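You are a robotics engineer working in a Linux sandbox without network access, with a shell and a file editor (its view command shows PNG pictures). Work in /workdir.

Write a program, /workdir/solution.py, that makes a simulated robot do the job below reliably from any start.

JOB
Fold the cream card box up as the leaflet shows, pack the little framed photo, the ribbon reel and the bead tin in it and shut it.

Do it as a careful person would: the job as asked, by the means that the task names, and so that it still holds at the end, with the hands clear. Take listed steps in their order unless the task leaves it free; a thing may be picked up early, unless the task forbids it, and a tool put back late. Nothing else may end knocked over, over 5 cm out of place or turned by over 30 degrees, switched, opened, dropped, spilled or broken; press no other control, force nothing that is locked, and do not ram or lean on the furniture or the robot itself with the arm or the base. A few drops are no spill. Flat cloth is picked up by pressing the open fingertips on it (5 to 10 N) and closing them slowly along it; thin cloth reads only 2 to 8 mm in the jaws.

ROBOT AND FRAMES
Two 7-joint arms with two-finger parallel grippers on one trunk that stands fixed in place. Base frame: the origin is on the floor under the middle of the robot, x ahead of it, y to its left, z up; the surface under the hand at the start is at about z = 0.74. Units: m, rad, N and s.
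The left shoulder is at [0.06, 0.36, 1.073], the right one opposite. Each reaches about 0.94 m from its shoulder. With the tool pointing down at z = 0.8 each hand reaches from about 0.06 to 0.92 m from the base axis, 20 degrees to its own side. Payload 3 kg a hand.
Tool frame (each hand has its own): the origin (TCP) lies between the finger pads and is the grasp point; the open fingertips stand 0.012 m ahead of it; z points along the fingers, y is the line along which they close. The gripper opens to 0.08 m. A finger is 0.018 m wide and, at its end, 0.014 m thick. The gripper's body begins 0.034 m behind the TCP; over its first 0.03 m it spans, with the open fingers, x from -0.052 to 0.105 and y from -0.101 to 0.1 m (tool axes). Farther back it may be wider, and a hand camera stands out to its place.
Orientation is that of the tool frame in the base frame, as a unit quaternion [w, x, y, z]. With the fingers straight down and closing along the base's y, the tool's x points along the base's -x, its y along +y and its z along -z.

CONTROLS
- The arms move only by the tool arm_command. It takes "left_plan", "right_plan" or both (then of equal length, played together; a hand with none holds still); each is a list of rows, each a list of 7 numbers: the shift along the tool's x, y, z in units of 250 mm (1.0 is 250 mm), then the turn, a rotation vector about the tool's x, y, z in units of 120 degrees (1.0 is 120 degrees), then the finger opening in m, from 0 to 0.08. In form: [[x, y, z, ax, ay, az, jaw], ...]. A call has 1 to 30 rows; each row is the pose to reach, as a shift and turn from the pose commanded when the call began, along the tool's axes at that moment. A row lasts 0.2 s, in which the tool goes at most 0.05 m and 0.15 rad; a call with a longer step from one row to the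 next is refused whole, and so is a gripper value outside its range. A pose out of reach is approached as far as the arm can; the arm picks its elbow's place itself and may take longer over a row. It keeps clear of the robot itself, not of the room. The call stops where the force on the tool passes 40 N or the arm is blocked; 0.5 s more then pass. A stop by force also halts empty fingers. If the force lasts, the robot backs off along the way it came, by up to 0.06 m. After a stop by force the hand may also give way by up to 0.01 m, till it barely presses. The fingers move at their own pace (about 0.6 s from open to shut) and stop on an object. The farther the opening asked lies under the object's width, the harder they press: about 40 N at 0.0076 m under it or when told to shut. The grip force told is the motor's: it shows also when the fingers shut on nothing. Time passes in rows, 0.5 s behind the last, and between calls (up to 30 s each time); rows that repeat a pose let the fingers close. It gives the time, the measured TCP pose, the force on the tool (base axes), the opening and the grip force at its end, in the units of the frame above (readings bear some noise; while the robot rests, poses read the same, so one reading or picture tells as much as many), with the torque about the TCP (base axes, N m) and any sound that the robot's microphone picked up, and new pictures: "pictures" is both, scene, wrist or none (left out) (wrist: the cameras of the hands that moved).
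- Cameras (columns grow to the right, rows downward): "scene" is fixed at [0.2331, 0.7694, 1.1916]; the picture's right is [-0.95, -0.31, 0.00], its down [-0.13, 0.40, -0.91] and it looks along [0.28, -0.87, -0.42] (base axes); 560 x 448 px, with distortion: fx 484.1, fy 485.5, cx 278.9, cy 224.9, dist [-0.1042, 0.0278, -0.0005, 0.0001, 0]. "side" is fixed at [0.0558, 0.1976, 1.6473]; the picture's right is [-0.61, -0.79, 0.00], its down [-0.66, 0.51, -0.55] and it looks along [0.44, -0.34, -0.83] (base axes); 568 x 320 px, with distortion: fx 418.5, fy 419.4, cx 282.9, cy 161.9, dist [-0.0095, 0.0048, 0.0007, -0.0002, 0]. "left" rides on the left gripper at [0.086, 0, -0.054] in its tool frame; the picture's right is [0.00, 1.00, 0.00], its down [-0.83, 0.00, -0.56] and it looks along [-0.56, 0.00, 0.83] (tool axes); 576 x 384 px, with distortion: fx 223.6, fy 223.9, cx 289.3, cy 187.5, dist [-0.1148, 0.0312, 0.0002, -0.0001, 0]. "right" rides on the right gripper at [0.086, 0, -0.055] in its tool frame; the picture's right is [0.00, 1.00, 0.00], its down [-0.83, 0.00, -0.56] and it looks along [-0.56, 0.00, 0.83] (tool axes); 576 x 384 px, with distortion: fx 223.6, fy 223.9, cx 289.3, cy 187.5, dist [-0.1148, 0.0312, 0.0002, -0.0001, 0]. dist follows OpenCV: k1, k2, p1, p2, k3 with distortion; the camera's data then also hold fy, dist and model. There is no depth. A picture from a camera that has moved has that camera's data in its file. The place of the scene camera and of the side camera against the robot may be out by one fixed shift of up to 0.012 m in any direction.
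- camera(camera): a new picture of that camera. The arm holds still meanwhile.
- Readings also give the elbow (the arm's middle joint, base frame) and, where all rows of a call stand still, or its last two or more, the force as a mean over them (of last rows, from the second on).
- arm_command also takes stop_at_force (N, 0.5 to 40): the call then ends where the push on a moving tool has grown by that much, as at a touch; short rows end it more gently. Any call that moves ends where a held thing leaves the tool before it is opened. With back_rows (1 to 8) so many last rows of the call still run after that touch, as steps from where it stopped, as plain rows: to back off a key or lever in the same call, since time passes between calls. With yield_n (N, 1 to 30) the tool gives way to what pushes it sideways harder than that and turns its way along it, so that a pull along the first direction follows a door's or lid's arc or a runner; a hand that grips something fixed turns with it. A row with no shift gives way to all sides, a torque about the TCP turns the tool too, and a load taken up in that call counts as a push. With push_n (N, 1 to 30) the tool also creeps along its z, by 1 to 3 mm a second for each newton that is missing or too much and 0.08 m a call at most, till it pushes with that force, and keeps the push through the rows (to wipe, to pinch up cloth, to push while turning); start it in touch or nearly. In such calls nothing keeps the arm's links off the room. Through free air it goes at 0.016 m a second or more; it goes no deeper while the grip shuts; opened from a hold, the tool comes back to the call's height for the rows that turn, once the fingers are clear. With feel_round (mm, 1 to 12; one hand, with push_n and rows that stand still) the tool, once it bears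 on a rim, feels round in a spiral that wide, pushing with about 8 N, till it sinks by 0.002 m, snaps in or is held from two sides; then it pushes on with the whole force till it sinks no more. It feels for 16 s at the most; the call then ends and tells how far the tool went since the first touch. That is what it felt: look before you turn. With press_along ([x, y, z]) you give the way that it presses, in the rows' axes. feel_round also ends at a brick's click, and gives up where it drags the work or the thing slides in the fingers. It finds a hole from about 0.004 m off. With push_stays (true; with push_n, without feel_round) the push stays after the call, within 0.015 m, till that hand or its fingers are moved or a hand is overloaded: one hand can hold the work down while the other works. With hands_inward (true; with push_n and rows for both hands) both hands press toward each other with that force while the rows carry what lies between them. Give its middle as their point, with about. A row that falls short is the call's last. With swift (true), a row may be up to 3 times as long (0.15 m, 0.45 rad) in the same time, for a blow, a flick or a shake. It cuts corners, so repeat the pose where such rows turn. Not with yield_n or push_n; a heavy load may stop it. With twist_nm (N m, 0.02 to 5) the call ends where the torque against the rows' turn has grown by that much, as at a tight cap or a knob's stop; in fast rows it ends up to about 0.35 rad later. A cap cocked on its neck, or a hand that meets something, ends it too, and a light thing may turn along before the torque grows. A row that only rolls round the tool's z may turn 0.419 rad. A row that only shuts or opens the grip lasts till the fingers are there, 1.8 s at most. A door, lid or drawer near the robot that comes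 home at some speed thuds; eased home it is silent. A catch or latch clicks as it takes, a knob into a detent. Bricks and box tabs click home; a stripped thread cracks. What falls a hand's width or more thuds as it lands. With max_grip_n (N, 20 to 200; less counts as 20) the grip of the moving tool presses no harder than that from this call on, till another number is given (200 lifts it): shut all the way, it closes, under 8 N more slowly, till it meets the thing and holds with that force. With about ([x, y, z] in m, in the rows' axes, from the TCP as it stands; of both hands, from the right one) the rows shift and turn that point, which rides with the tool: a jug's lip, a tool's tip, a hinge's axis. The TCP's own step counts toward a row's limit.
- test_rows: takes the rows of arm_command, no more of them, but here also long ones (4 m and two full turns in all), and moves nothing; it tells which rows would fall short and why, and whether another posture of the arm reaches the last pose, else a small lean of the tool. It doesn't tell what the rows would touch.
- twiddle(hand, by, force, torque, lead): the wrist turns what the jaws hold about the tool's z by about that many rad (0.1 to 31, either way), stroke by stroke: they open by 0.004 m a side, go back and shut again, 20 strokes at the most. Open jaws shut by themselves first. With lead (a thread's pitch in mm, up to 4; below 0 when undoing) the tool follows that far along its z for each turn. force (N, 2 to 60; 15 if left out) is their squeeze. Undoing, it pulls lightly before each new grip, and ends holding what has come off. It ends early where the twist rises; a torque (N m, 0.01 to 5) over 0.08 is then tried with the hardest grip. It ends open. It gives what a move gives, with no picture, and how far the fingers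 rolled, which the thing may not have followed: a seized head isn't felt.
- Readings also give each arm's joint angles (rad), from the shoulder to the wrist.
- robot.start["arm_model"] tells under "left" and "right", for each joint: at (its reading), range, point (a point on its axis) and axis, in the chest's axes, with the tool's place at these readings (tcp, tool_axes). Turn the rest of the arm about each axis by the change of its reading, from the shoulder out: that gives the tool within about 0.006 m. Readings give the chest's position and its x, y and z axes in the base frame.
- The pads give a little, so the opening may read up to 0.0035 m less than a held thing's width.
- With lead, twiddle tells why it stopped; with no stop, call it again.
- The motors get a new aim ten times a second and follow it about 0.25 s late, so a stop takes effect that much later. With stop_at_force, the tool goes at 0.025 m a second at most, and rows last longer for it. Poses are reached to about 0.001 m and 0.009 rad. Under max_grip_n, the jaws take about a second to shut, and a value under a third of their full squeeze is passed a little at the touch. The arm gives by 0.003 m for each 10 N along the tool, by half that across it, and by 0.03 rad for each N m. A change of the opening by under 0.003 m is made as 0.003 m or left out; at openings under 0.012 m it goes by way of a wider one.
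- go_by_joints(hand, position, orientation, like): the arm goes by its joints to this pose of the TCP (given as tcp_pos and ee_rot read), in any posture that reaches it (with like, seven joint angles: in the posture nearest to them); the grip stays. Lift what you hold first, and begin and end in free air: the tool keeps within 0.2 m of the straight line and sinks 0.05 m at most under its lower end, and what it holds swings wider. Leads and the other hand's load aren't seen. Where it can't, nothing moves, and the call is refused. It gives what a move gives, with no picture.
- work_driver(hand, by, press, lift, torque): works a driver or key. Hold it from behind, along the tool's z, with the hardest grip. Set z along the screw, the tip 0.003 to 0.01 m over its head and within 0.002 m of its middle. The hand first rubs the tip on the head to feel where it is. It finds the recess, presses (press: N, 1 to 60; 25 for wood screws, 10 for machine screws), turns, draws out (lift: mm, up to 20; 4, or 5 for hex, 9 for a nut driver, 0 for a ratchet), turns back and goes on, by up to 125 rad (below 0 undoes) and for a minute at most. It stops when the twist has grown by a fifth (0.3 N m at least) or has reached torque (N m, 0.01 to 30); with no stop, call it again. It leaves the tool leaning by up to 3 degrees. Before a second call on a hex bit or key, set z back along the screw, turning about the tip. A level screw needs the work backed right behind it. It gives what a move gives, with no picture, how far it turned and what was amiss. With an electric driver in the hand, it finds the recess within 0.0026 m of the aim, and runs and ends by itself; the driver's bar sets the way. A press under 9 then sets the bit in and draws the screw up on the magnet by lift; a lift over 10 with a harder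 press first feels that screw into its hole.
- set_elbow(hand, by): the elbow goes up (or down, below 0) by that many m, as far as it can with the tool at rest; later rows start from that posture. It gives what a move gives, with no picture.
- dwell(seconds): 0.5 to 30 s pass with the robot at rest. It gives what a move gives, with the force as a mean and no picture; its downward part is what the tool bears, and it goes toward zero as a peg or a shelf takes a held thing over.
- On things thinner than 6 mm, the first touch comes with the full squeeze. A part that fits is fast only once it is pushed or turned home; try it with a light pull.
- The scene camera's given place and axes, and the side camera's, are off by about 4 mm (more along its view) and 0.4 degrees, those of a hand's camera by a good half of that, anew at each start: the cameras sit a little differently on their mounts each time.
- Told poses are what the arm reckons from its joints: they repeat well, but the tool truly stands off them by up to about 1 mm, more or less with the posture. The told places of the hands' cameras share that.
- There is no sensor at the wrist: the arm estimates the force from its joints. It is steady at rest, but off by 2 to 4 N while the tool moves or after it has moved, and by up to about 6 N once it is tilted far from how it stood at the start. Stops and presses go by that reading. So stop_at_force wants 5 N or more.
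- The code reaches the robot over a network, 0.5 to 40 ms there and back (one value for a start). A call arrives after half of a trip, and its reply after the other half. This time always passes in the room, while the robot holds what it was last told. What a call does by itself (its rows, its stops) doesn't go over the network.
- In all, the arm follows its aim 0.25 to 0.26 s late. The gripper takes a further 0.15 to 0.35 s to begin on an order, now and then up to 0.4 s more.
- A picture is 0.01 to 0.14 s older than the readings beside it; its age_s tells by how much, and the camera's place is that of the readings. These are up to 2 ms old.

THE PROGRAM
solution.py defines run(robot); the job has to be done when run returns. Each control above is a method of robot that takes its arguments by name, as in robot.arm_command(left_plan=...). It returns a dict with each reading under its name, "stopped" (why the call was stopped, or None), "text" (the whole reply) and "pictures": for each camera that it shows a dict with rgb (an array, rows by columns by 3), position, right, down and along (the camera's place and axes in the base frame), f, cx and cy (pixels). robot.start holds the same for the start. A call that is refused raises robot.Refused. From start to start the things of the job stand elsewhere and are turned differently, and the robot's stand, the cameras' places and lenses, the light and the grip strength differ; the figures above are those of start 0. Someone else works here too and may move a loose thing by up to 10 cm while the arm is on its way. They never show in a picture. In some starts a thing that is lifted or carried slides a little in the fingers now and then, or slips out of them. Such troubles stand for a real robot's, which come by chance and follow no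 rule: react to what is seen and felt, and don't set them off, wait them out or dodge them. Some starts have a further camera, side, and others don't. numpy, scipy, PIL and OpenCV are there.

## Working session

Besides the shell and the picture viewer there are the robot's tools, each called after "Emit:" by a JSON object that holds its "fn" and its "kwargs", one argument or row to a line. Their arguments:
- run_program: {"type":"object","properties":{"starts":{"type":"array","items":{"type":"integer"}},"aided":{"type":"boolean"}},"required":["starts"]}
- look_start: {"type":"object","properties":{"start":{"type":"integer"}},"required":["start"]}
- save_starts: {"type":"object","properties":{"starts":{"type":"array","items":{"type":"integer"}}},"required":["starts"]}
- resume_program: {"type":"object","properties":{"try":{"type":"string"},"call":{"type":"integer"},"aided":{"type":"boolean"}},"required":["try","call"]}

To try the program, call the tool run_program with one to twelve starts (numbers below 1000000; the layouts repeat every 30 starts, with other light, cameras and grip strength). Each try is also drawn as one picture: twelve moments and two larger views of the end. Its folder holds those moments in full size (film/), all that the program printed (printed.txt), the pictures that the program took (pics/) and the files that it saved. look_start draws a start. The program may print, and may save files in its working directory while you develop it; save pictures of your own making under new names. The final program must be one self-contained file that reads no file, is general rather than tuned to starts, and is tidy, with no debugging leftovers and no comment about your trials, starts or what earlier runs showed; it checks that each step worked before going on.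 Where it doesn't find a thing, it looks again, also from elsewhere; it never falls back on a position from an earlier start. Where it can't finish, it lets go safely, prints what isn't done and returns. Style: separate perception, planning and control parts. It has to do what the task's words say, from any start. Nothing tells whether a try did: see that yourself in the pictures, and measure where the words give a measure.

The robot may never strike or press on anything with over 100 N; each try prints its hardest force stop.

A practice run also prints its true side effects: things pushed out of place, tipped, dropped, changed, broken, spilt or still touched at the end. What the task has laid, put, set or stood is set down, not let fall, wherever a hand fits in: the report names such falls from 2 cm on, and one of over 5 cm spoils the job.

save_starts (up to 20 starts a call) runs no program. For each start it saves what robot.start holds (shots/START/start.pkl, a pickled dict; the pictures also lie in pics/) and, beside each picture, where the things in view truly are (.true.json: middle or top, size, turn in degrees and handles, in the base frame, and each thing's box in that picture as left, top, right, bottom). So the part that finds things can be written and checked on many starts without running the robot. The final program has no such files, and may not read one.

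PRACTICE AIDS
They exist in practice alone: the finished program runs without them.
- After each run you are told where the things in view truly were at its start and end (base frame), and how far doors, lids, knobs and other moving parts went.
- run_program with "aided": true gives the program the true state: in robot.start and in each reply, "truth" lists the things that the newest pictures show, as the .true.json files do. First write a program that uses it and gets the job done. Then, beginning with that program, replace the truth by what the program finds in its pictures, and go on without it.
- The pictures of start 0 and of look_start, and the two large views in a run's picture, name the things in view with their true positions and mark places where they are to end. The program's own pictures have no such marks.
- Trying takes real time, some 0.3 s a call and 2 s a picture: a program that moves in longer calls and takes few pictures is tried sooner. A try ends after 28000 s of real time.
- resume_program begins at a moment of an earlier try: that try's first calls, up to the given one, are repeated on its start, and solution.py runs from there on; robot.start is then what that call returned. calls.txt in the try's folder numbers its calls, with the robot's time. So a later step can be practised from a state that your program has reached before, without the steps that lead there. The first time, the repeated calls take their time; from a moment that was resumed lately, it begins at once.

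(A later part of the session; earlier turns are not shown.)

Emit:
{"fn": "resume_program", "kwargs": {
  "try": "032_start5",
  "call": 8,
  "aided": true
}}

```text
start 5: the program ran to its end; ended at 77 s after 24 calls; force stops 0; side effects: gb box is still touched; gb box lid is still touched; picture: runs/035_start5/film.png
truly, at the start (base frame, m): cream card box middle [0.512, -0.013, 0.741], turned -177.0 degrees; little framed photo middle [0.645, 0.23, 0.748], turned -71.0 degrees; cream card box inside top [0.512, -0.014, 0.743], turned -177.0 degrees; ribbon reel middle [0.509, 0.235, 0.749], turned -103.0 degrees; bead tin middle [0.553, -0.365, 0.749], turned -85.0 degrees; cream card box lid middle [0.521, -0.206, 0.741], turned to 0.0 degrees (shut 90.0, open 0.0); cream card box right lid wing middle [0.422, -0.213, 0.741], turned to 0.0 degrees (shut 90.0, open 0.0); cream card box back wall middle [0.516, -0.112, 0.741], turned to -0.0 degrees (shut 90.0, open 0.0); cream card box lid flap middle [0.525, -0.295, 0.741], turned to 0.0 degrees (shut 90.0, open 0.0); cream card box right back ear middle [0.408, -0.117, 0.741], turned to 0.0 degrees (shut 90.0, open 0.0); cream card box left front ear middle [0.616, 0.094, 0.741], turned to -0.0 degrees (shut 90.0, open 0.0); cream card box inner wall middle [0.504, 0.138, 0.741], turned to 0.0 degrees (shut 90.0, open 0.0); cream card box left lid wing middle [0.62, -0.204, 0.741], turned to 0.0 degrees (shut 90.0, open 0.0); cream card box wall top middle [0.506, 0.112, 0.741], turned to -0.0 degrees (shut 90.0, open 0.0); cream card box front wall middle [0.507, 0.086, 0.741], turned to -0.0 degrees (shut 90.0, open 0.0); cream card box left back ear middle [0.625, -0.106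, 0.741], turned to 0.0 degrees (shut 90.0, open 0.0)
truly, at the end (base frame, m): cream card box middle [0.514, -0.012, 0.741], turned -178.0 degrees; little framed photo middle [0.645, 0.23, 0.748], turned -71.0 degrees; cream card box inside top [0.514, -0.014, 0.743], turned -178.0 degrees; ribbon reel middle [0.509, 0.235, 0.749], turned -103.0 degrees; bead tin middle [0.553, -0.365, 0.749], turned -85.0 degrees; cream card box back wall middle [0.517, -0.112, 0.741], turned to 0.0 degrees (shut 90.0, open 0.0); cream card box right front ear middle [0.406, 0.079, 0.765], turned to -39.2 degrees (shut 90.0, open 0.0); cream card box lid middle [0.521, -0.206, 0.741], turned to 0.0 degrees (shut 90.0, open 0.0); cream card box right side middle [0.428, -0.016, 0.764], turned to 91.9 degrees (shut 90.0, open 0.0); cream card box right back ear middle [0.415, -0.109, 0.764], turned to -39.2 degrees (shut 90.0, open 0.0); cream card box left back ear middle [0.626, -0.107, 0.742], turned to 0.1 degrees (shut 90.0, open 0.0); cream card box left lid wing middle [0.62, -0.205, 0.742], turned to 0.2 degrees (shut 90.0, open 0.0); cream card box right lid wing middle [0.422, -0.212, 0.742], turned to 0.2 degrees (shut 90.0, open 0.0); cream card box left side middle [0.623, -0.008, 0.742], turned to 0.1 degrees (shut 90.0, open 0.0); cream card box front wall middle [0.51, 0.087, 0.742], turned to 0.0 degrees (shut 90.0, open 0.0); cream card box wall top middle [0.509, 0.113, 0.742], turned to -0.0 degrees (shut 90.0, open 0.0)
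truly, parts that move: cream card box lid turns from 90 (shut) to 0 (open) degrees: 0 at the start, 0 to 0 on the way, 0 at the end; cream card box right lid wing turns from 90 (shut) to 0 (open) degrees: 0 at the start, 0 to 0.2 on the way, 0.2 at the end; cream card box back wall turns from 90 (shut) to 0 (open) degrees: -0 at the start, -0 to -0 on the way, 0 at the end; cream card box lid flap turns from 90 (shut) to 0 (open) degrees: 0 at the start, 0 to 0 on the way, 0 at the end; cream card box right back ear turns from 90 (shut) to 0 (open) degrees: 0 at the start, -78.6 to 0.1 on the way, -39.2 at the end; cream card box left front ear turns from 90 (shut) to 0 (open) degrees: -0 at the start, -0 to -0 on the way, -0 at the end; cream card box inner wall turns from 90 (shut) to 0 (open) degrees: 0 at the start, 0 to 0 on the way, -0 at the end; cream card box left lid wing turns from 90 (shut) to 0 (open) degrees: 0 at the start, 0 to 0.2 on the way, 0.2 at the end
[3] peak 135: Rs=136 RFe=-3 RBe=-3 | box ([0.513, -0.012, 0.741], -178.0, 0) | [438  35 782] F [-7  0  1] w 0.0
[4]    rest: Rs=70
[5] peak 135: Rs=136 RFe=-3 RBe=-3 | [439  35 782] F [-6 -1  3] w 0.0
[6]    rest: Rs=73
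[7] peak 135: Rs=137 RFe=-4 RBe=-4 | [439  36 781] F [-7 -1  2] w 0.0
[8]    rest: Rs=76
[9] peak 135: Rs=136 RFe=-4 RBe=-4 | [439  36 781] F [-9 -1  2] w 0.0
[10]    rest: Rs=77
[11] peak 145: Rs=144 RFe=-20 RBe=-20 | [444  36 777] F [-13   0   6] w 0.0
[12]    rest: Rs=80 RFe=-6 RBe=-6
[13] peak 145: Rs=145 RFe=-22 RBe=-22 | [443  36 777] F [-12   1   7] w 0.0
[14]    rest: Rs=82 RFe=-7 RBe=-7
[15] peak 153: Rs=151 RFe=-42 RBe=-42 | box ([0.514, -0.012, 0.741], -178.0, 0) | [446  36 772] F [-13  -1  14] w 0.0
[16]    rest: Rs=85 RFe=-21 RBe=-21
[17] peak 153: Rs=155 RFe=-58 RBe=-58 | [447  36 770] F [-9 -1  7] w 0.0
[18]    rest: Rs=87 RFe=-28 RBe=-28
[19] peak 160: Rs=161 RFe=-78 RBe=-78 | [450  37 766] F [-12   0  17] w 0.0
[20]    rest: Rs=90 RFe=-37 RBe=-37
[21] peak 160: Rs=161 RFe=-79 RBe=-79 | [450  37 766] F [-10   0  18] w 0.0
[22]    rest: Rs=92 RFe=-39 RBe=-39
```

```bash
cd /workdir; ls; ls runs | tail -5; cat dev/lib.py
```

```text
dev
out
pics
runs
shots
solution.py
start0
031_start5
032_start5
033_start5
034_start5
035_start5
import numpy as np, cv2
from scipy.spatial.transform import Rotation as Rot
np.set_printoptions(precision=4,suppress=True,linewidth=200)
def quat_R(q): return Rot.from_quat([q[1],q[2],q[3],q[0]]).as_matrix()
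def R_quat(R):
    q=Rot.from_matrix(R).as_quat(); return [q[3],q[0],q[1],q[2]]
def rot(axis,deg):
    a=np.array(axis,float); return Rot.from_rotvec(a/np.linalg.norm(a)*np.radians(deg)).as_matrix()
X,Y,Z=np.eye(3)
DOWN=np.diag([-1.,1.,-1.])
def V(*a): return np.array(a,float)
def tool(xdir,zdir=-Z):
    z=np.array(zdir,float); z/=np.linalg.norm(z); x=np.array(xdir,float); x=x-z*(x@z); x/=np.linalg.norm(x)
    return np.stack([x,np.cross(z,x),z],1)
SHORT={'right side':'Rs','left side':'Ls','right front ear':'RFe','left front ear':'LFe','right back ear':'RBe','left back ear':'LBe','front wall':'F','wall top':'T','inner wall':'I','back wall':'B','lid':'L','lid flap':'Fl','right lid wing':'Rw','left lid wing':'Lw'}
class Bot:
    def __init__(s,robot):
        s.r=robot; s.last=robot.start; s.T={}; s.n=0
        s.cmd={h:[np.array(s.last[h+'_tcp_pos']),quat_R(s.last[h+'_ee_rot'])] for h in ('left','right')}
        s.jaw={h:min(0.08,max(0,s.last[h+'_width'])) for h in s.cmd}
        s.note(s.last)
    def note(s,r):
        s.last=r
        tr=r.get('truth')
        if isinstance(tr,dict): tr=tr.get('things')
        s.fresh={}
        for t in tr or []:
            s.T[t['name']]=t; s.fresh[t['name']]=t
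    def meas(s,h): return np.array(s.last[h+'_tcp_pos']),quat_R(s.last[h+'_ee_rot'])
    def force(s,h): return np.array(s.last[h+'_contact_force'])
    def split(s,h,R):
        z=R[:,2]; ax=np.cross(-Z,z); n=np.linalg.norm(ax)
        t=ax/n*np.arctan2(n,-z[2]) if n>1e-9 else np.zeros(3)
        x=Rot.from_rotvec(-t).apply(R[:,0]); sg=1 if h=='left' else -1
        az=(sg*np.arctan2(x[1],x[0])+np.radians(81))%(2*np.pi)-np.radians(81)
        return np.r_[t,sg*az]
    def join(s,q): return Rot.from_rotvec(q[:3]).as_matrix()@tool([np.cos(q[3]),np.sin(q[3]),0])
    def dense(s,h,way,step,astep):
        p0,R0=s.cmd[h]; j0=s.jaw[h]; out=[]
        for w in way:
            p=np.array(w[0],float); R=R0 if w[1] is None else w[1]; j=w[2] if len(w)>2 else j0
            q0,q=s.split(h,R0),s.split(h,R)
            n=int(max(np.linalg.norm(p-p0)/step,(np.linalg.norm((q-q0)[:3])*0.6+np.linalg.norm(q-q0)*0.75)/astep)-1e-6)+1
            for k in range(1,n+1): out.append((p0+(p-p0)*k/n,s.join(q0+(q-q0)*k/n),j))
            p0,R0,j0=p,R,j
        return out
    def move(s,left=None,right=None,step=0.045,astep=0.11,pics='none',free=False,**kw):
        P={h:s.dense(h,w,step,astep) for h,w in (('left',left),('right',right)) if w}
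        n=max(len(v) for v in P.values())
        for h in P: P[h]+= [P[h][-1]]*(n-len(P[h]))
        i=0
        while i<n:
            j=min(n,i+30)
            for h in P:
                for k in range(i,j):
                    if np.linalg.norm(Rot.from_matrix(s.cmd[h][1].T@P[h][k][1]).as_rotvec())>2.0: j=min(j,k); break
            a={}
            for h in P:
                p0,R0=s.cmd[h]
                a[h+'_plan']=[[float(v) for v in list(R0.T@(p-p0)/0.25)+list(Rot.from_matrix(R0.T@R).as_rotvec()/np.radians(120))+[jw]] for p,R,jw in P[h][i:j]]
            r=s.r.arm_command(**a,pictures=pics if j==n else 'none',**kw); s.n+=1
            s.note(r)
            for h in P:
                p,R,jw=P[h][j-1]; s.jaw[h]=jw
                pm,Rm=s.meas(h)
                if r['stopped'] or 'push_n' in kw or h+' hand out of reach' in r['text']:
                    s.cmd[h]=[pm,Rm]
                elif free:
                    e=np.linalg.norm(pm-p); k=max(0.4,1-0.0007/max(e,1e-6)) if j==n else 0
                    s.cmd[h]=[p+k*(pm-p),R@Rot.from_rotvec(0.3*Rot.from_matrix(R.T@Rm).as_rotvec()).as_matrix()]
                else: s.cmd[h]=[p,R]
            ex=[l for l in r['text'].split('\n') if not l.startswith(('left_','right_','chest','clock','left joints allow','right joints allow','stops so far'))]
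            if ex and not (r['stopped'] and 'changed by as much' in r['text'] and len(ex)==1): print('   !',s.n,' | '.join(ex).replace('the force on the tool changed by as much as was asked; the commanded pose now lies on the row\'s line, as far along as the tool got','touch')[:220])
            if r['stopped'] or any(np.linalg.norm(s.cmd[h][0]-P[h][j-1][0])>0.006 for h in P): break
            i=j
        return r
    def go(s,h,p,R=None,jaw=None,**kw):
        return s.move(**{h:[(p,R,s.jaw[h] if jaw is None else jaw)]},**kw)
    def path(s,h,way,**kw): return s.move(**{h:way},**kw)
    def cam(s,c):
        r=s.r.camera(camera=c); s.n+=1; s.note(r); return r
    def angles(s):
        return ' '.join(f"{v}={s.fresh['cream card box '+k]['now']:.0f}" for k,v in SHORT.items() if 'cream card box '+k in s.fresh and abs(s.fresh['cream card box '+k]['now'])>1.5)
    def show(s,tag,h=None):
        b=s.fresh.get('cream card box')
        bx=b and (b['centre'],b['yaw'],b['tilt']); same=bx==getattr(s,'bx',0); s.bx=bx
        print(f'[{s.n}] {tag}:',s.angles(),*([] if same else ['| box',bx]), *( ['|',(s.meas(h)[0]*1000).round().astype(int),'F',s.force(h).round().astype(int),'w',round(s.last[h+'_width']*1000,1)] if h else []))
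    def frame(s):
        b=s.T['cream card box']; c=np.array(b['centre']); c[2]=0.74
        yaw=b['yaw']
        return c,rot(Z,yaw)
```

```bash
cd /workdir; cat dev/s2.py; echo -------; cat dev/e5.py; echo ------; cat dev/e6.py; cat dev/mk.sh; cat dev/common.py
```

```text
def cs(a): a=np.radians(a); return np.cos(a),np.sin(a)
def D(a): return V(*cs(a))
class Job:
    def __init__(j,robot):
        j.b=Bot(robot); j.r=robot
        if 'cream card box' not in j.b.T: j.b.cam('side')
        j.upd()
        j.F,j.Bk=('left','right') if j.ey[1]<0 else ('right','left')
        j.near=1 if j.ex[0]<0 else -1
    def upd(j):
        j.c,j.B=j.b.frame(); j.ex,j.ey=j.B[:,0],j.B[:,1]
    def ang(j,name): return j.b.T['cream card box '+name]['now']
    def W(j,x,y,z): return j.c+j.B@V(x,y,z)/1000
    def loc(j,h,pt=V(0,0,0)):
        p,R=j.b.meas(h); return (j.B.T@(p+R@pt-j.c)*1000).round(1)
    def out(j,h): return -j.ey if h==j.F else j.ey
    def travel(j,h,p,R,jaw,z=0.87):
        b=j.b; p0,R0=b.cmd[h]; z=max(z,p[2])
        way=[(V(p0[0],p0[1],z),R0,b.jaw[h])] if p0[2]<z-0.005 else []
        o='left' if h=='right' else 'right'; po=b.cmd[o][0]
        yb=lambda q:(q-po)@j.out(h)
        turn=np.linalg.norm(Rot.from_matrix(R0.T@R).as_rotvec())>0.3
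        need=0.24 if turn else 0.19
        if (turn or np.linalg.norm((p-p0)[:2])>0.08) and min(yb(p),yb(p0))<need:
            way+=[(V(*(q+j.out(h)*max(0,need-yb(q)))[:2],z),Q,jaw) for q,Q in ((p0,R0),(p,R))]
        b.path(h,way+[(V(p[0],p[1],z),R,jaw),(p+Z*0.012,R,jaw),(p+Z*0.004,R,jaw),(p,R,jaw)],free=True)
    def give(j,h,p,F):
        r=V(p[0]-0.06,p[1]-(0.36 if h=='left' else -0.36),0); r/=np.linalg.norm(r)
        return (0.47*F+0.06*F[2]*Z+0.154*(r*F[2]+Z*(r@F)))/1000
    def hold(j,h,x,y,cam,jaw=0.08,n=28,lean=0):
        b=j.b; R=rot(np.cross(Z,cam),lean)@tool(cam)
        pt=V(0.0087*np.sign(lean),0,0.012)
        P=lambda z: j.W(x,y,z)-R@pt
        j.travel(h,P(9),R,jaw)
        b.path(h,[(P(3),R),(P(3)+j.give(h,P(3),-Z*n),R)],step=0.003); print('  hold',b.force(h))
    def up(j,h,dz=0.08,**kw): j.b.go(h,j.b.meas(h)[0]+V(0,0,dz),**kw)
    def park(j,h):
        j.travel(h,j.W(0,-220 if h==j.F else 330,160),j.b.cmd[h][1],j.b.jaw[h],z=0.9)
    def plane(j,h,O,e,cam,jaw=0.0):
        """2-D frame (u along e, z up) at box point O for the outer face of the leading finger"""
        e=j.B@V(*e); R=tool(cam); sg=np.sign(R[:,1]@e); O=j.W(*O)
        def pt(jaw): return V(0,-sg*(0.013+jaw/2),0.012) if abs(cam@e)<0.5 else V(-np.sign(cam@e)*0.0087,0,0.012)
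        def P(u,z,jaw=jaw): return (O+(e*u+Z*z)/1000-R@pt(jaw),R,jaw)
        def uz():
            p,Rm=j.b.meas(h); q=(p+Rm@pt(j.b.jaw[h])-O)*1000; return V(q@e,q[2]).round(1)
        return P,uz
    def lift(j,h,O,e,cam,L,N=11,top=70):
        b=j.b; P,uz=j.plane(h,O,e,cam); ew=j.B@V(*e)
        j.travel(h,*P(L-32,9))
        b.path(h,[P(L-32,1.5)],step=0.002); z0=uz()[1]-3
        b.path(h,[P(L-32,7+z0),P(L+4.5,7+z0),P(L+4.5,2+z0)],step=0.012); err=uz()-V(L+4.5,2+z0)
        z=z0+0.6-err[1]
        def arc(a,du=0,n=N):
            C,S=cs(a); rr=L-0.5
            p,R,jw=P(du+rr*C+0.8*S,z+0.8+rr*S-0.8*C)
            return (p+j.give(h,p,-n*(ew*C+Z*S)),R,jw)
        b.path(h,[P(L+4.5,z),arc(0,n=0),arc(0,n=N*0.6)],step=0.002); q=uz(); print('  edge',z0.round(1),q,b.force(h))
        du=q[0]-(L-0.5)
        b.path(h,[arc(a,du,np.interp(a,[20,60],[N,7])) for a in np.arange(0,top+1,7)]); b.show(f'lift {uz()}',h)
        return du+0.5,z0
    def fold(j,h,O,e,cam,L,peaks,N=11,r=32,top=70):
        b=j.b; du,z0=j.lift(h,O,e,cam,L,N,top)
        P,uz=j.plane(h,O,e,cam); ew=j.B@V(*e)
        def A(a,r=r,n=0):
            C,S=cs(a); p,R,jw=P(du+r*C+1.5*S+max(0,(105-a))*0.07,z0+1.5+r*S-1.5*C)
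            return (p+j.give(h,p,n*(-ew*S+Z*C)),R,jw)
        way=[P(du+18,L+12),P(du+L+8,L),P(du+L+8,8),A(20)]; a0=20
        for pk in peaks:
            way+=[A(a,n=5) for a in np.linspace(a0,pk,int((pk-a0)/9)+2)[1:]]+[A(pk,n=5)]
            b.path(h,way); b.show('peak',h)
            a0=pk*0.45
            way=[A(a) for a in np.linspace(pk,a0,7)[1:]]
        b.path(h,way+[A(a0,L+20)]); b.show('folded')
    def side(j,s,peaks=(150,150)):
        j.upd()
        j.fold(j.F,(s*86.5,-50,0),(s,0,0),j.out(j.F),45.5,peaks)
    def ear(j,h,s,t,peak=158,r=38,verbose=False):
        b=j.b; j.upd()
        H=V(s*87.5,t*73.2,0); ty=V(0,t,0); ns=V(-s,0,0)
        def A(a,gap=0,dz=0):
            c,sn=cs(a); d=ty*c+ns*sn; m=ty*sn-ns*c
            c2,s2=cs(np.clip(a,5,140)); cam=j.B@(ty*s2-ns*c2)
            R=rot(np.cross(Z,cam),np.interp(a,[90,140],[10,4]))@tool(cam)
            q=H+d*r+m*(1.5+gap)
            z=np.interp(a,[0,40,90,120,158],[8,9,15,11,7])+dz
            return (j.W(q[0],q[1],z)-R@V(-0.0087,0,0.012),R,0.0)
        j.travel(h,*A(0,gap=24))
        if verbose:
            for a in np.linspace(0,peak,9): b.path(h,[A(a-10),A(a)]); b.show(f'ear {a}',h)
        else: b.path(h,[A(0,gap=12)]+[A(a) for a in np.linspace(0,peak,15)]+[A(peak)]); b.show('ear',h)
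        p,R,_=A(peak)
        b.path(h,[(A(a)[0],R,0.0) for a in np.linspace(peak,55,6)]+[(A(55,dz=60)[0],R,0.0)]); b.show('ear off')
    def chain(j,phi,beta,d):
        """point on the inner wall's pushed face, d from its hinge (u outward from the front hinge)"""
        a=phi+beta
        return V(0,1.5)+45.1*D(phi)+6.7*D(phi+beta/2)+d*D(a)+1.5*D(a-90)
    def front(j):
        b=j.b; h=j.F; j.upd(); cam=-j.ey
        du,z0=j.lift(h,(0,-125,0),(0,-1,0),j.near*j.ex,46.5); j.du,j.z0=du,z0
        P,uz=j.plane(h,(0,-76.6,0),(0,-1,0),j.near*j.ex)
        b.path(h,[P(70,62),P(112,55)]); b.show('off',h)
        P,uz=j.plane(h,(50*j.near,-76.6,0),(0,-1,0),cam)
        def C(phi,beta=30):
            if phi+beta<92: q=j.chain(phi,beta,46)-V(0,np.interp(phi,[35,58],[18,32]))
            else: q=j.chain(phi,beta,13)
            return P(q[0]+du,max(4,q[1]+z0))
        b.path(h,[P(108,50),P(108,12),P(106,5),C(0,22)]+[C(p) for p in range(0,36,7)]); b.show('c35',h)
        b.path(h,[C(p) for p in range(41,60,6)]); b.show('c59',h)
        b.path(h,[C(p) for p in range(66,95,7)]); b.show('c94',h)
        def G(beta):
            q=j.chain(92,beta,np.interp(beta,[30,70],[13,35])); return P(q[0]+du-np.interp(beta,[80,100],[0,17.4]),q[1]+z0)
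        for bt in (50,70,90,105,120,135):
            r=b.path(h,[G(bt-10),G(bt)]); b.show(f'g{bt}',h)
            if r['stopped']: break
        b.path(h,[G(110),G(90),G(70),P(10,90),P(40,95)]); b.show('rest',h)
    def lock(j,x,du=0,z0=0.7):
        b=j.b; h=j.F; j.upd(); cam=np.sign(x)*j.ex
        P,uz=j.plane(h,(x,-76.6,0),(0,-1,0),cam)
        def S(beta,d=39):
            q=j.chain(90,beta,d); jaw=1.5+1.0-q[0]
            return P(q[0]-13+du+np.interp(beta,[60,90],[10,0]),q[1]+z0,jaw/1000)
        for bt in (75,90,105,120,135,150,160):
            r=b.path(h,[S(bt-7),S(bt),S(bt),S(bt)]); b.show(f'b{bt}',h)
        def T(jaw,z): return P(1.5-jaw-13+du,z,jaw/1000)
        for jaw,z in ((18,9),(14,10),(10,11)):
            p,R,_=T(jaw,z); r=b.path(h,[(p,R,jaw/1000 if jaw>15 else 0.0)]*4); b.show(f'j{jaw} g={r[h+"_grasp_force"]}',h)
        for dz in (2,4,6):
            r=b.path(h,[(p+Z*dz/1000,R,0.0)]*3); b.show(f'up {dz} g={r[h+"_grasp_force"]}',h)
        for dz in (0,-4,-8):
            r=b.path(h,[(p+Z*dz/1000,R,0.0)]*3); b.show(f'dn {dz} g={r[h+"_grasp_force"]}',h)
        b.path(h,[(p,R,0.03)]*4); b.show('open',h)
        j.up(h,0.07,pics='both'); b.show('up',h)
-------
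def run(robot):
    j=Job(robot); b=j.b
    for s in (j.near,-j.near):
        j.upd(); j.hold(j.Bk,0,97,-s*j.ex); j.side(s,(158,158))
        j.park(j.F)
    if min(j.ang('left side'),j.ang('right side'))<40: return
    j.park(j.Bk); j.upd(); j.hold(j.F,0,-150,-j.ey,jaw=0.06,n=15)
    for s in (1,-1): j.ear(j.Bk,s,1)
    j.park(j.F); j.upd(); j.hold(j.Bk,0,200,j.ey,jaw=0.06,n=15)
    for s in (1,-1): j.ear(j.F,s,-1,peak=138)
    j.park(j.F); j.upd()
    j.hold(j.Bk,0,97,-j.near*j.ex,n=24)
    j.front(j.near*63); j.lock(j.near*63,j.du,j.z0)
    j.park(j.F); j.park(j.Bk)
    b.cam('scene'); b.show('end'); b.cam('side'); b.show('end')
------
def run(robot):
    j=Job(robot); b=j.b; h=j.F; s=j.near
    P,uz=j.plane(h,(s*86.5,-50,0),(s,0,0),j.out(h)); ew=j.B@V(s,0,0); L=45.5; du=-0.5; z0=0.7
    b.path(h,[P(18,L+12),P(L+8,L)],free=True); b.path(h,[P(L+8,20)],free=True)
    def A(a,n=0):
        r=np.interp(a,[105,140],[32,41]); C,S=cs(a); p,R,jw=P(du+r*C+1.5*S+max(0,(105-a))*0.07,z0+1.5+r*S-1.5*C)
        return (p+j.give(h,p,n*(-ew*S+Z*C)),R,jw)
    way=[P(L+8,8),A(20)]; a0=20
    for pk,n in ((135,6),(135,6),(135,6),(135,6),(145,10),(145,10),(153,16),(153,16),(160,22),(160,22)):
        b.path(h,way+[A(a,np.interp(a,[120,pk],[4,n])) for a in np.linspace(a0,pk,int((pk-a0)/9)+2)[1:]]+[A(pk,n)]*2); b.show(f'peak {pk}',h)
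        a0=55; way=[]
        b.path(h,[A(a) for a in np.linspace(pk,a0,9)[1:]]); b.show('   rest')
    j.up(h,0.06); b.cam('scene')
#!/bin/bash
cat /workdir/dev/lib.py "$@" > /workdir/solution.py
import json,glob,pickle,numpy as np,cv2
def truth(s):
    T={}
    for f in glob.glob(f'/workdir/shots/{s}/pics/*.true.json'):
        for t in json.load(open(f))['things']: T.setdefault(t['name'],t)
    return T
def loadpic(png):
    c=json.load(open(png[:-4]+'.json'))
    c={k:(np.array(v) if isinstance(v,list) else v) for k,v in c.items()}
    c['rgb']=cv2.imread(png)[:,:,::-1].copy()
    return c
def proj(c,P):
    d=P-c['position']; z=d@c['along']; x=d@c['right']/z; y=d@c['down']/z
    k1,k2,p1,p2,k3=c['dist']; r2=x*x+y*y; g=1+k1*r2+k2*r2*r2
    xd=x*g+2*p1*x*y+p2*(r2+2*x*x); yd=y*g+p1*(r2+2*y*y)+2*p2*x*y
    return np.stack([c['f']*xd+c['cx'],c['fy']*yd+c['cy']],-1)
```

View /workdir/out/l1.png

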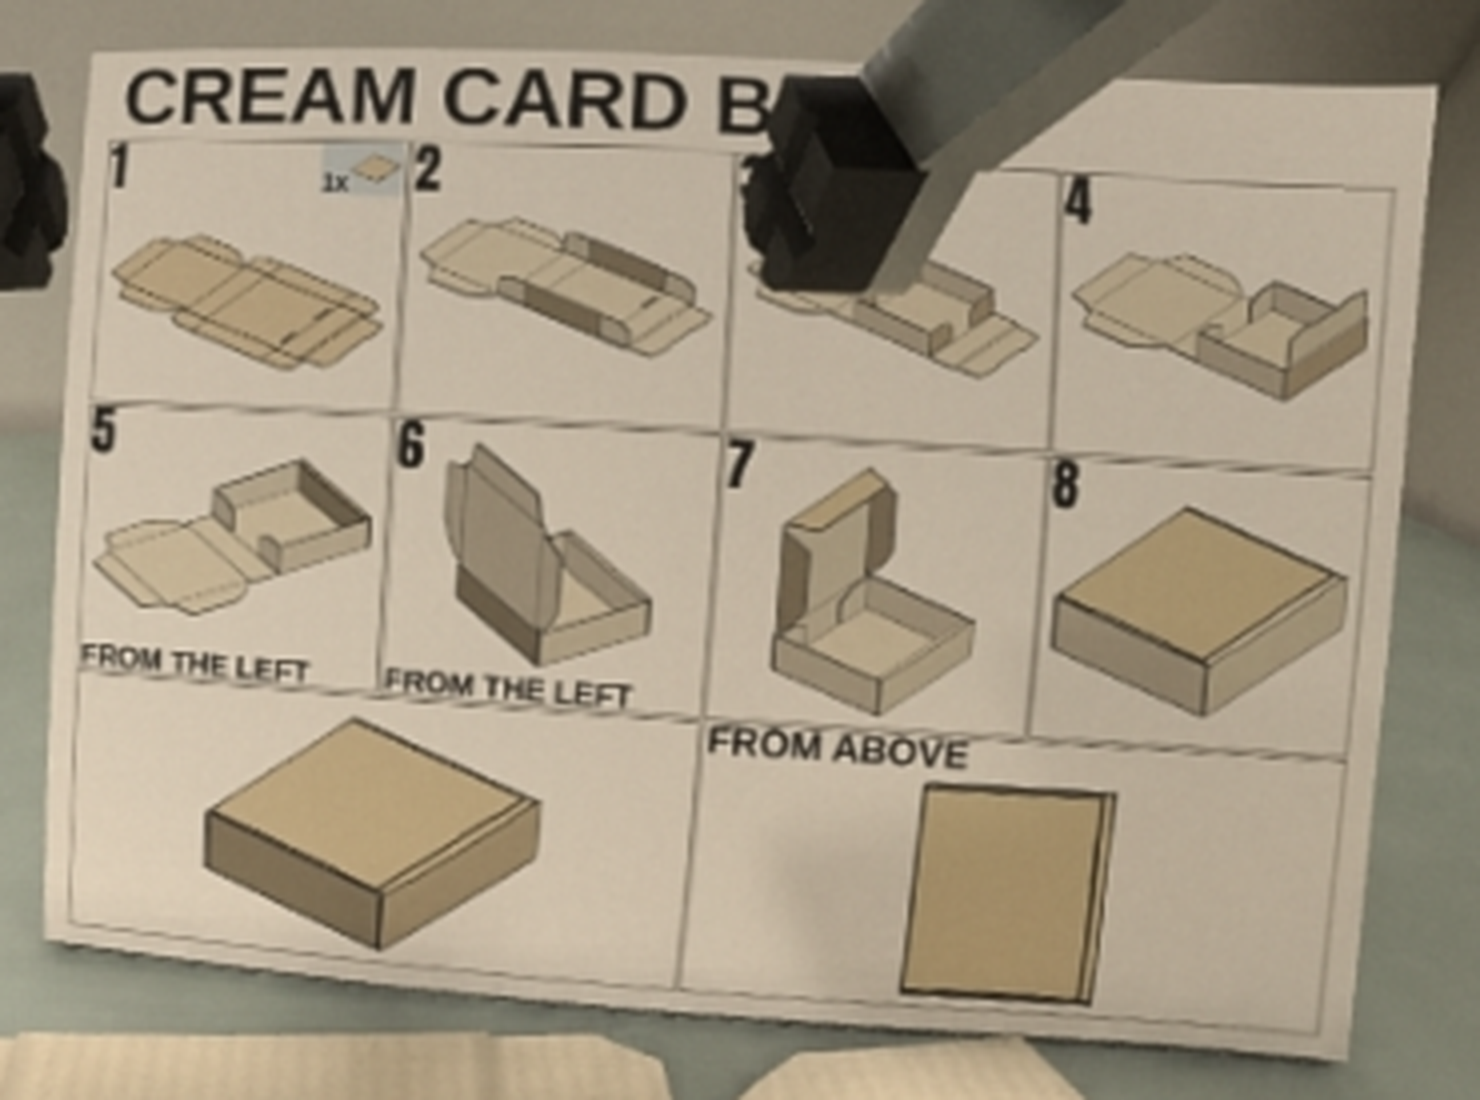

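```bash
cd /workdir; ls runs/035_start5 runs/035_start5/film runs/035_start5/pics; cat runs/035_start5/printed.txt | tail -30; python3 -c "
import json
d=json.load(open('shots/5/pics/000_scene.true.json'))
for t in d['things']: print(t)
"
```

```text
runs/035_start5:
calls.txt
film
film.png
pics
printed.txt
solution.py

runs/035_start5/film:
00_0s.png
01_7s.png
02_21s.png
03_27s.png
04_34s.png
05_42s.png
06_52s.png
07_57s.png
08_63s.png
09_68s.png
10_77s.png
11_77s.png

runs/035_start5/pics:
045_scene.json
045_scene.png
[3] peak 135: Rs=136 RFe=-3 RBe=-3 | box ([0.513, -0.012, 0.741], -178.0, 0) | [438  35 782] F [-7  0  1] w 0.0
[4]    rest: Rs=70
[5] peak 135: Rs=136 RFe=-3 RBe=-3 | [439  35 782] F [-6 -1  3] w 0.0
[6]    rest: Rs=73
[7] peak 135: Rs=137 RFe=-4 RBe=-4 | [439  36 781] F [-7 -1  2] w 0.0
[8]    rest: Rs=76
[9] peak 135: Rs=136 RFe=-4 RBe=-4 | [439  36 781] F [-9 -1  2] w 0.0
[10]    rest: Rs=77
[11] peak 145: Rs=144 RFe=-20 RBe=-20 | [444  36 777] F [-13   0   6] w 0.0
[12]    rest: Rs=80 RFe=-6 RBe=-6
[13] peak 145: Rs=145 RFe=-22 RBe=-22 | [443  36 777] F [-12   1   7] w 0.0
[14]    rest: Rs=82 RFe=-7 RBe=-7
[15] peak 153: Rs=151 RFe=-42 RBe=-42 | box ([0.514, -0.012, 0.741], -178.0, 0) | [446  36 772] F [-13  -1  14] w 0.0
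[16]    rest: Rs=85 RFe=-21 RBe=-21
[17] peak 153: Rs=155 RFe=-58 RBe=-58 | [447  36 770] F [-9 -1  7] w 0.0
[18]    rest: Rs=87 RFe=-28 RBe=-28
[19] peak 160: Rs=161 RFe=-78 RBe=-78 | [450  37 766] F [-12   0  17] w 0.0
[20]    rest: Rs=90 RFe=-37 RBe=-37
[21] peak 160: Rs=161 RFe=-79 RBe=-79 | [450  37 766] F [-10   0  18] w 0.0
[22]    rest: Rs=92 RFe=-39 RBe=-39
{'name': 'cream card box', 'centre': [0.512, -0.013, 0.741], 'size': [0.173, 0.153, 0.003], 'yaw': -177.0, 'tilt': 0, 'foot_top_z': [0.74, 0.743], 'box': [243, 284, 392, 342]}
{'name': 'little framed photo', 'centre': [0.645, 0.23, 0.748], 'size': [0.054, 0.074, 0.017], 'yaw': -71.0, 'tilt': 0, 'foot_top_z': [0.74, 0.757], 'box': [99, 316, 168, 352]}
{'name': 'cream card box inside', 'top': [0.512, -0.014, 0.743], 'size': [0.146, 0.116], 'yaw': -177.0}
{'name': 'ribbon reel', 'centre': [0.509, 0.235, 0.749], 'size': [0.05, 0.05, 0.018], 'yaw': -103.0, 'tilt': 0, 'foot_top_z': [0.74, 0.758], 'box': [178, 348, 220, 383]}
{'name': 'bead tin', 'centre': [0.553, -0.365, 0.749], 'size': [0.062, 0.042, 0.018], 'yaw': -85.0, 'tilt': 0, 'foot_top_z': [0.74, 0.758], 'box': [386, 242, 415, 260]}
{'name': 'cream card box lid', 'centre': [0.521, -0.206, 0.741], 'moves': 'turns', 'axis': [-1.0, -0.05, 0.0], 'pivot': [0.518, -0.134, 0.741], 'now': 0.0, 'shut_open': [90.0, 0.0], 'box': [318, 258, 434, 298]}
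{'name': 'cream card box right lid wing', 'centre': [0.422, -0.213, 0.741], 'handles': [[0.411, -0.224, 0.741]], 'moves': 'turns', 'axis': [-0.05, 1.0, 0.0], 'pivot': [0.439, -0.21, 0.741], 'now': 0.0, 'shut_open': [90.0, 0.0], 'box': [403, 275, 449, 298]}
{'name': 'cream card box back wall', 'centre': [0.516, -0.112, 0.741], 'moves': 'turns', 'axis': [-1.0, -0.05, 0.0], 'pivot': [0.515, -0.089, 0.741], 'now': -0.0, 'shut_open': [90.0, 0.0], 'box': [300, 276, 404, 307]}
{'name': 'cream card box lid flap', 'centre': [0.525, -0.295, 0.741], 'handles': [[0.526, -0.306, 0.741]], 'moves': 'turns', 'axis': [-1.0, -0.05, 0.0], 'pivot': [0.524, -0.277, 0.741], 'now': 0.0, 'shut_open': [90.0, 0.0], 'box': [357, 256, 432, 274]}
{'name': 'cream card box right back ear', 'centre': [0.408, -0.117, 0.741], 'handles': [[0.413, -0.135, 0.741]], 'moves': 'turns', 'axis': [-1.0, -0.05, 0.0], 'pivot': [0.406, -0.091, 0.741], 'now': 0.0, 'shut_open': [90.0, 0.0], 'box': [393, 296, 425, 313]}
{'name': 'cream card box left front ear', 'centre': [0.616, 0.094, 0.741], 'handles': [[0.605, 0.116, 0.741]], 'moves': 'turns', 'axis': [1.0, 0.05, 0.0], 'pivot': [0.618, 0.066, 0.741], 'now': -0.0, 'shut_open': [90.0, 0.0], 'box': [201, 304, 243, 324]}
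{'name': 'cream card box inner wall', 'centre': [0.504, 0.138, 0.741], 'handles': [[0.504, 0.152, 0.741]], 'moves': 'turns', 'axis': [1.0, 0.05, 0.0], 'pivot': [0.506, 0.116, 0.741], 'now': 0.0, 'shut_open': [90.0, 0.0], 'box': [202, 323, 320, 369]}
{'name': 'cream card box left lid wing', 'centre': [0.62, -0.204, 0.741], 'handles': [[0.633, -0.213, 0.741]], 'moves': 'turns', 'axis': [0.05, -1.0, 0.0], 'pivot': [0.603, -0.202, 0.741], 'now': 0.0, 'shut_open': [90.0, 0.0], 'box': [313, 258, 352, 277]}
{'name': 'cream card box wall top', 'centre': [0.506, 0.112, 0.741], 'moves': 'turns', 'axis': [1.0, 0.05, 0.0], 'pivot': [0.506, 0.109, 0.741], 'now': -0.0, 'shut_open': [90.0, 0.0], 'box': [222, 321, 322, 356]}
{'name': 'cream card box front wall', 'centre': [0.507, 0.086, 0.741], 'moves': 'turns', 'axis': [1.0, 0.05, 0.0], 'pivot': [0.508, 0.064, 0.741], 'now': -0.0, 'shut_open': [90.0, 0.0], 'box': [222, 311, 343, 355]}
{'name': 'cream card box left back ear', 'centre': [0.625, -0.106, 0.741], 'handles': [[0.617, -0.126, 0.741]], 'moves': 'turns', 'axis': [-1.0, -0.05, 0.0], 'pivot': [0.625, -0.081, 0.741], 'now': 0.0, 'shut_open': [90.0, 0.0], 'box': [280, 273, 314, 284]}
```

Emit:
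{"fn": "look_start", "kwargs": {
  "start": 5
}}

```text
clock: 0.0
left_tcp_pos: [0.6025, 0.2248, 1.0384]
left_ee_rot: [0.0, -0.002, 1.0, -0.002]
left_contact_force: [0.0, 0.0, 0.0]
left_moment: [0.0, 0.0, 0.0]
left_width: 0.08
left_grasp_force: 0.1
left_joint angles: [0.162, 0.066, 0.084, 2.073, -0.003, 1.002, 0.25]
left_elbow: [0.1599, 0.3369, 1.3829]
right_tcp_pos: [0.4806, -0.2047, 1.0351]
right_ee_rot: [0.0, 0.0, 1.0, 0.0]
right_contact_force: [0.0, 0.0, 0.0]
right_moment: [0.0, 0.0, 0.0]
right_width: 0.08
right_grasp_force: 0.0
right_joint angles: [0.188, -0.258, 0.161, 2.449, 0.051, 0.948, 0.316]
right_elbow: [0.0559, -0.3472, 1.399]
chest position: [-0.0001, -0.0, 1.0731]
chest axes: [[1.0, 0.0, 0.0], [0.0, 1.0, 0.0], [0.0, 0.0, 1.0]]
pictures: runs/036_start5/pics/000_scene.png, runs/036_start5/pics/000_right.png, runs/036_start5/pics/000_left.png, runs/036_start5/pics/000_side.png
```

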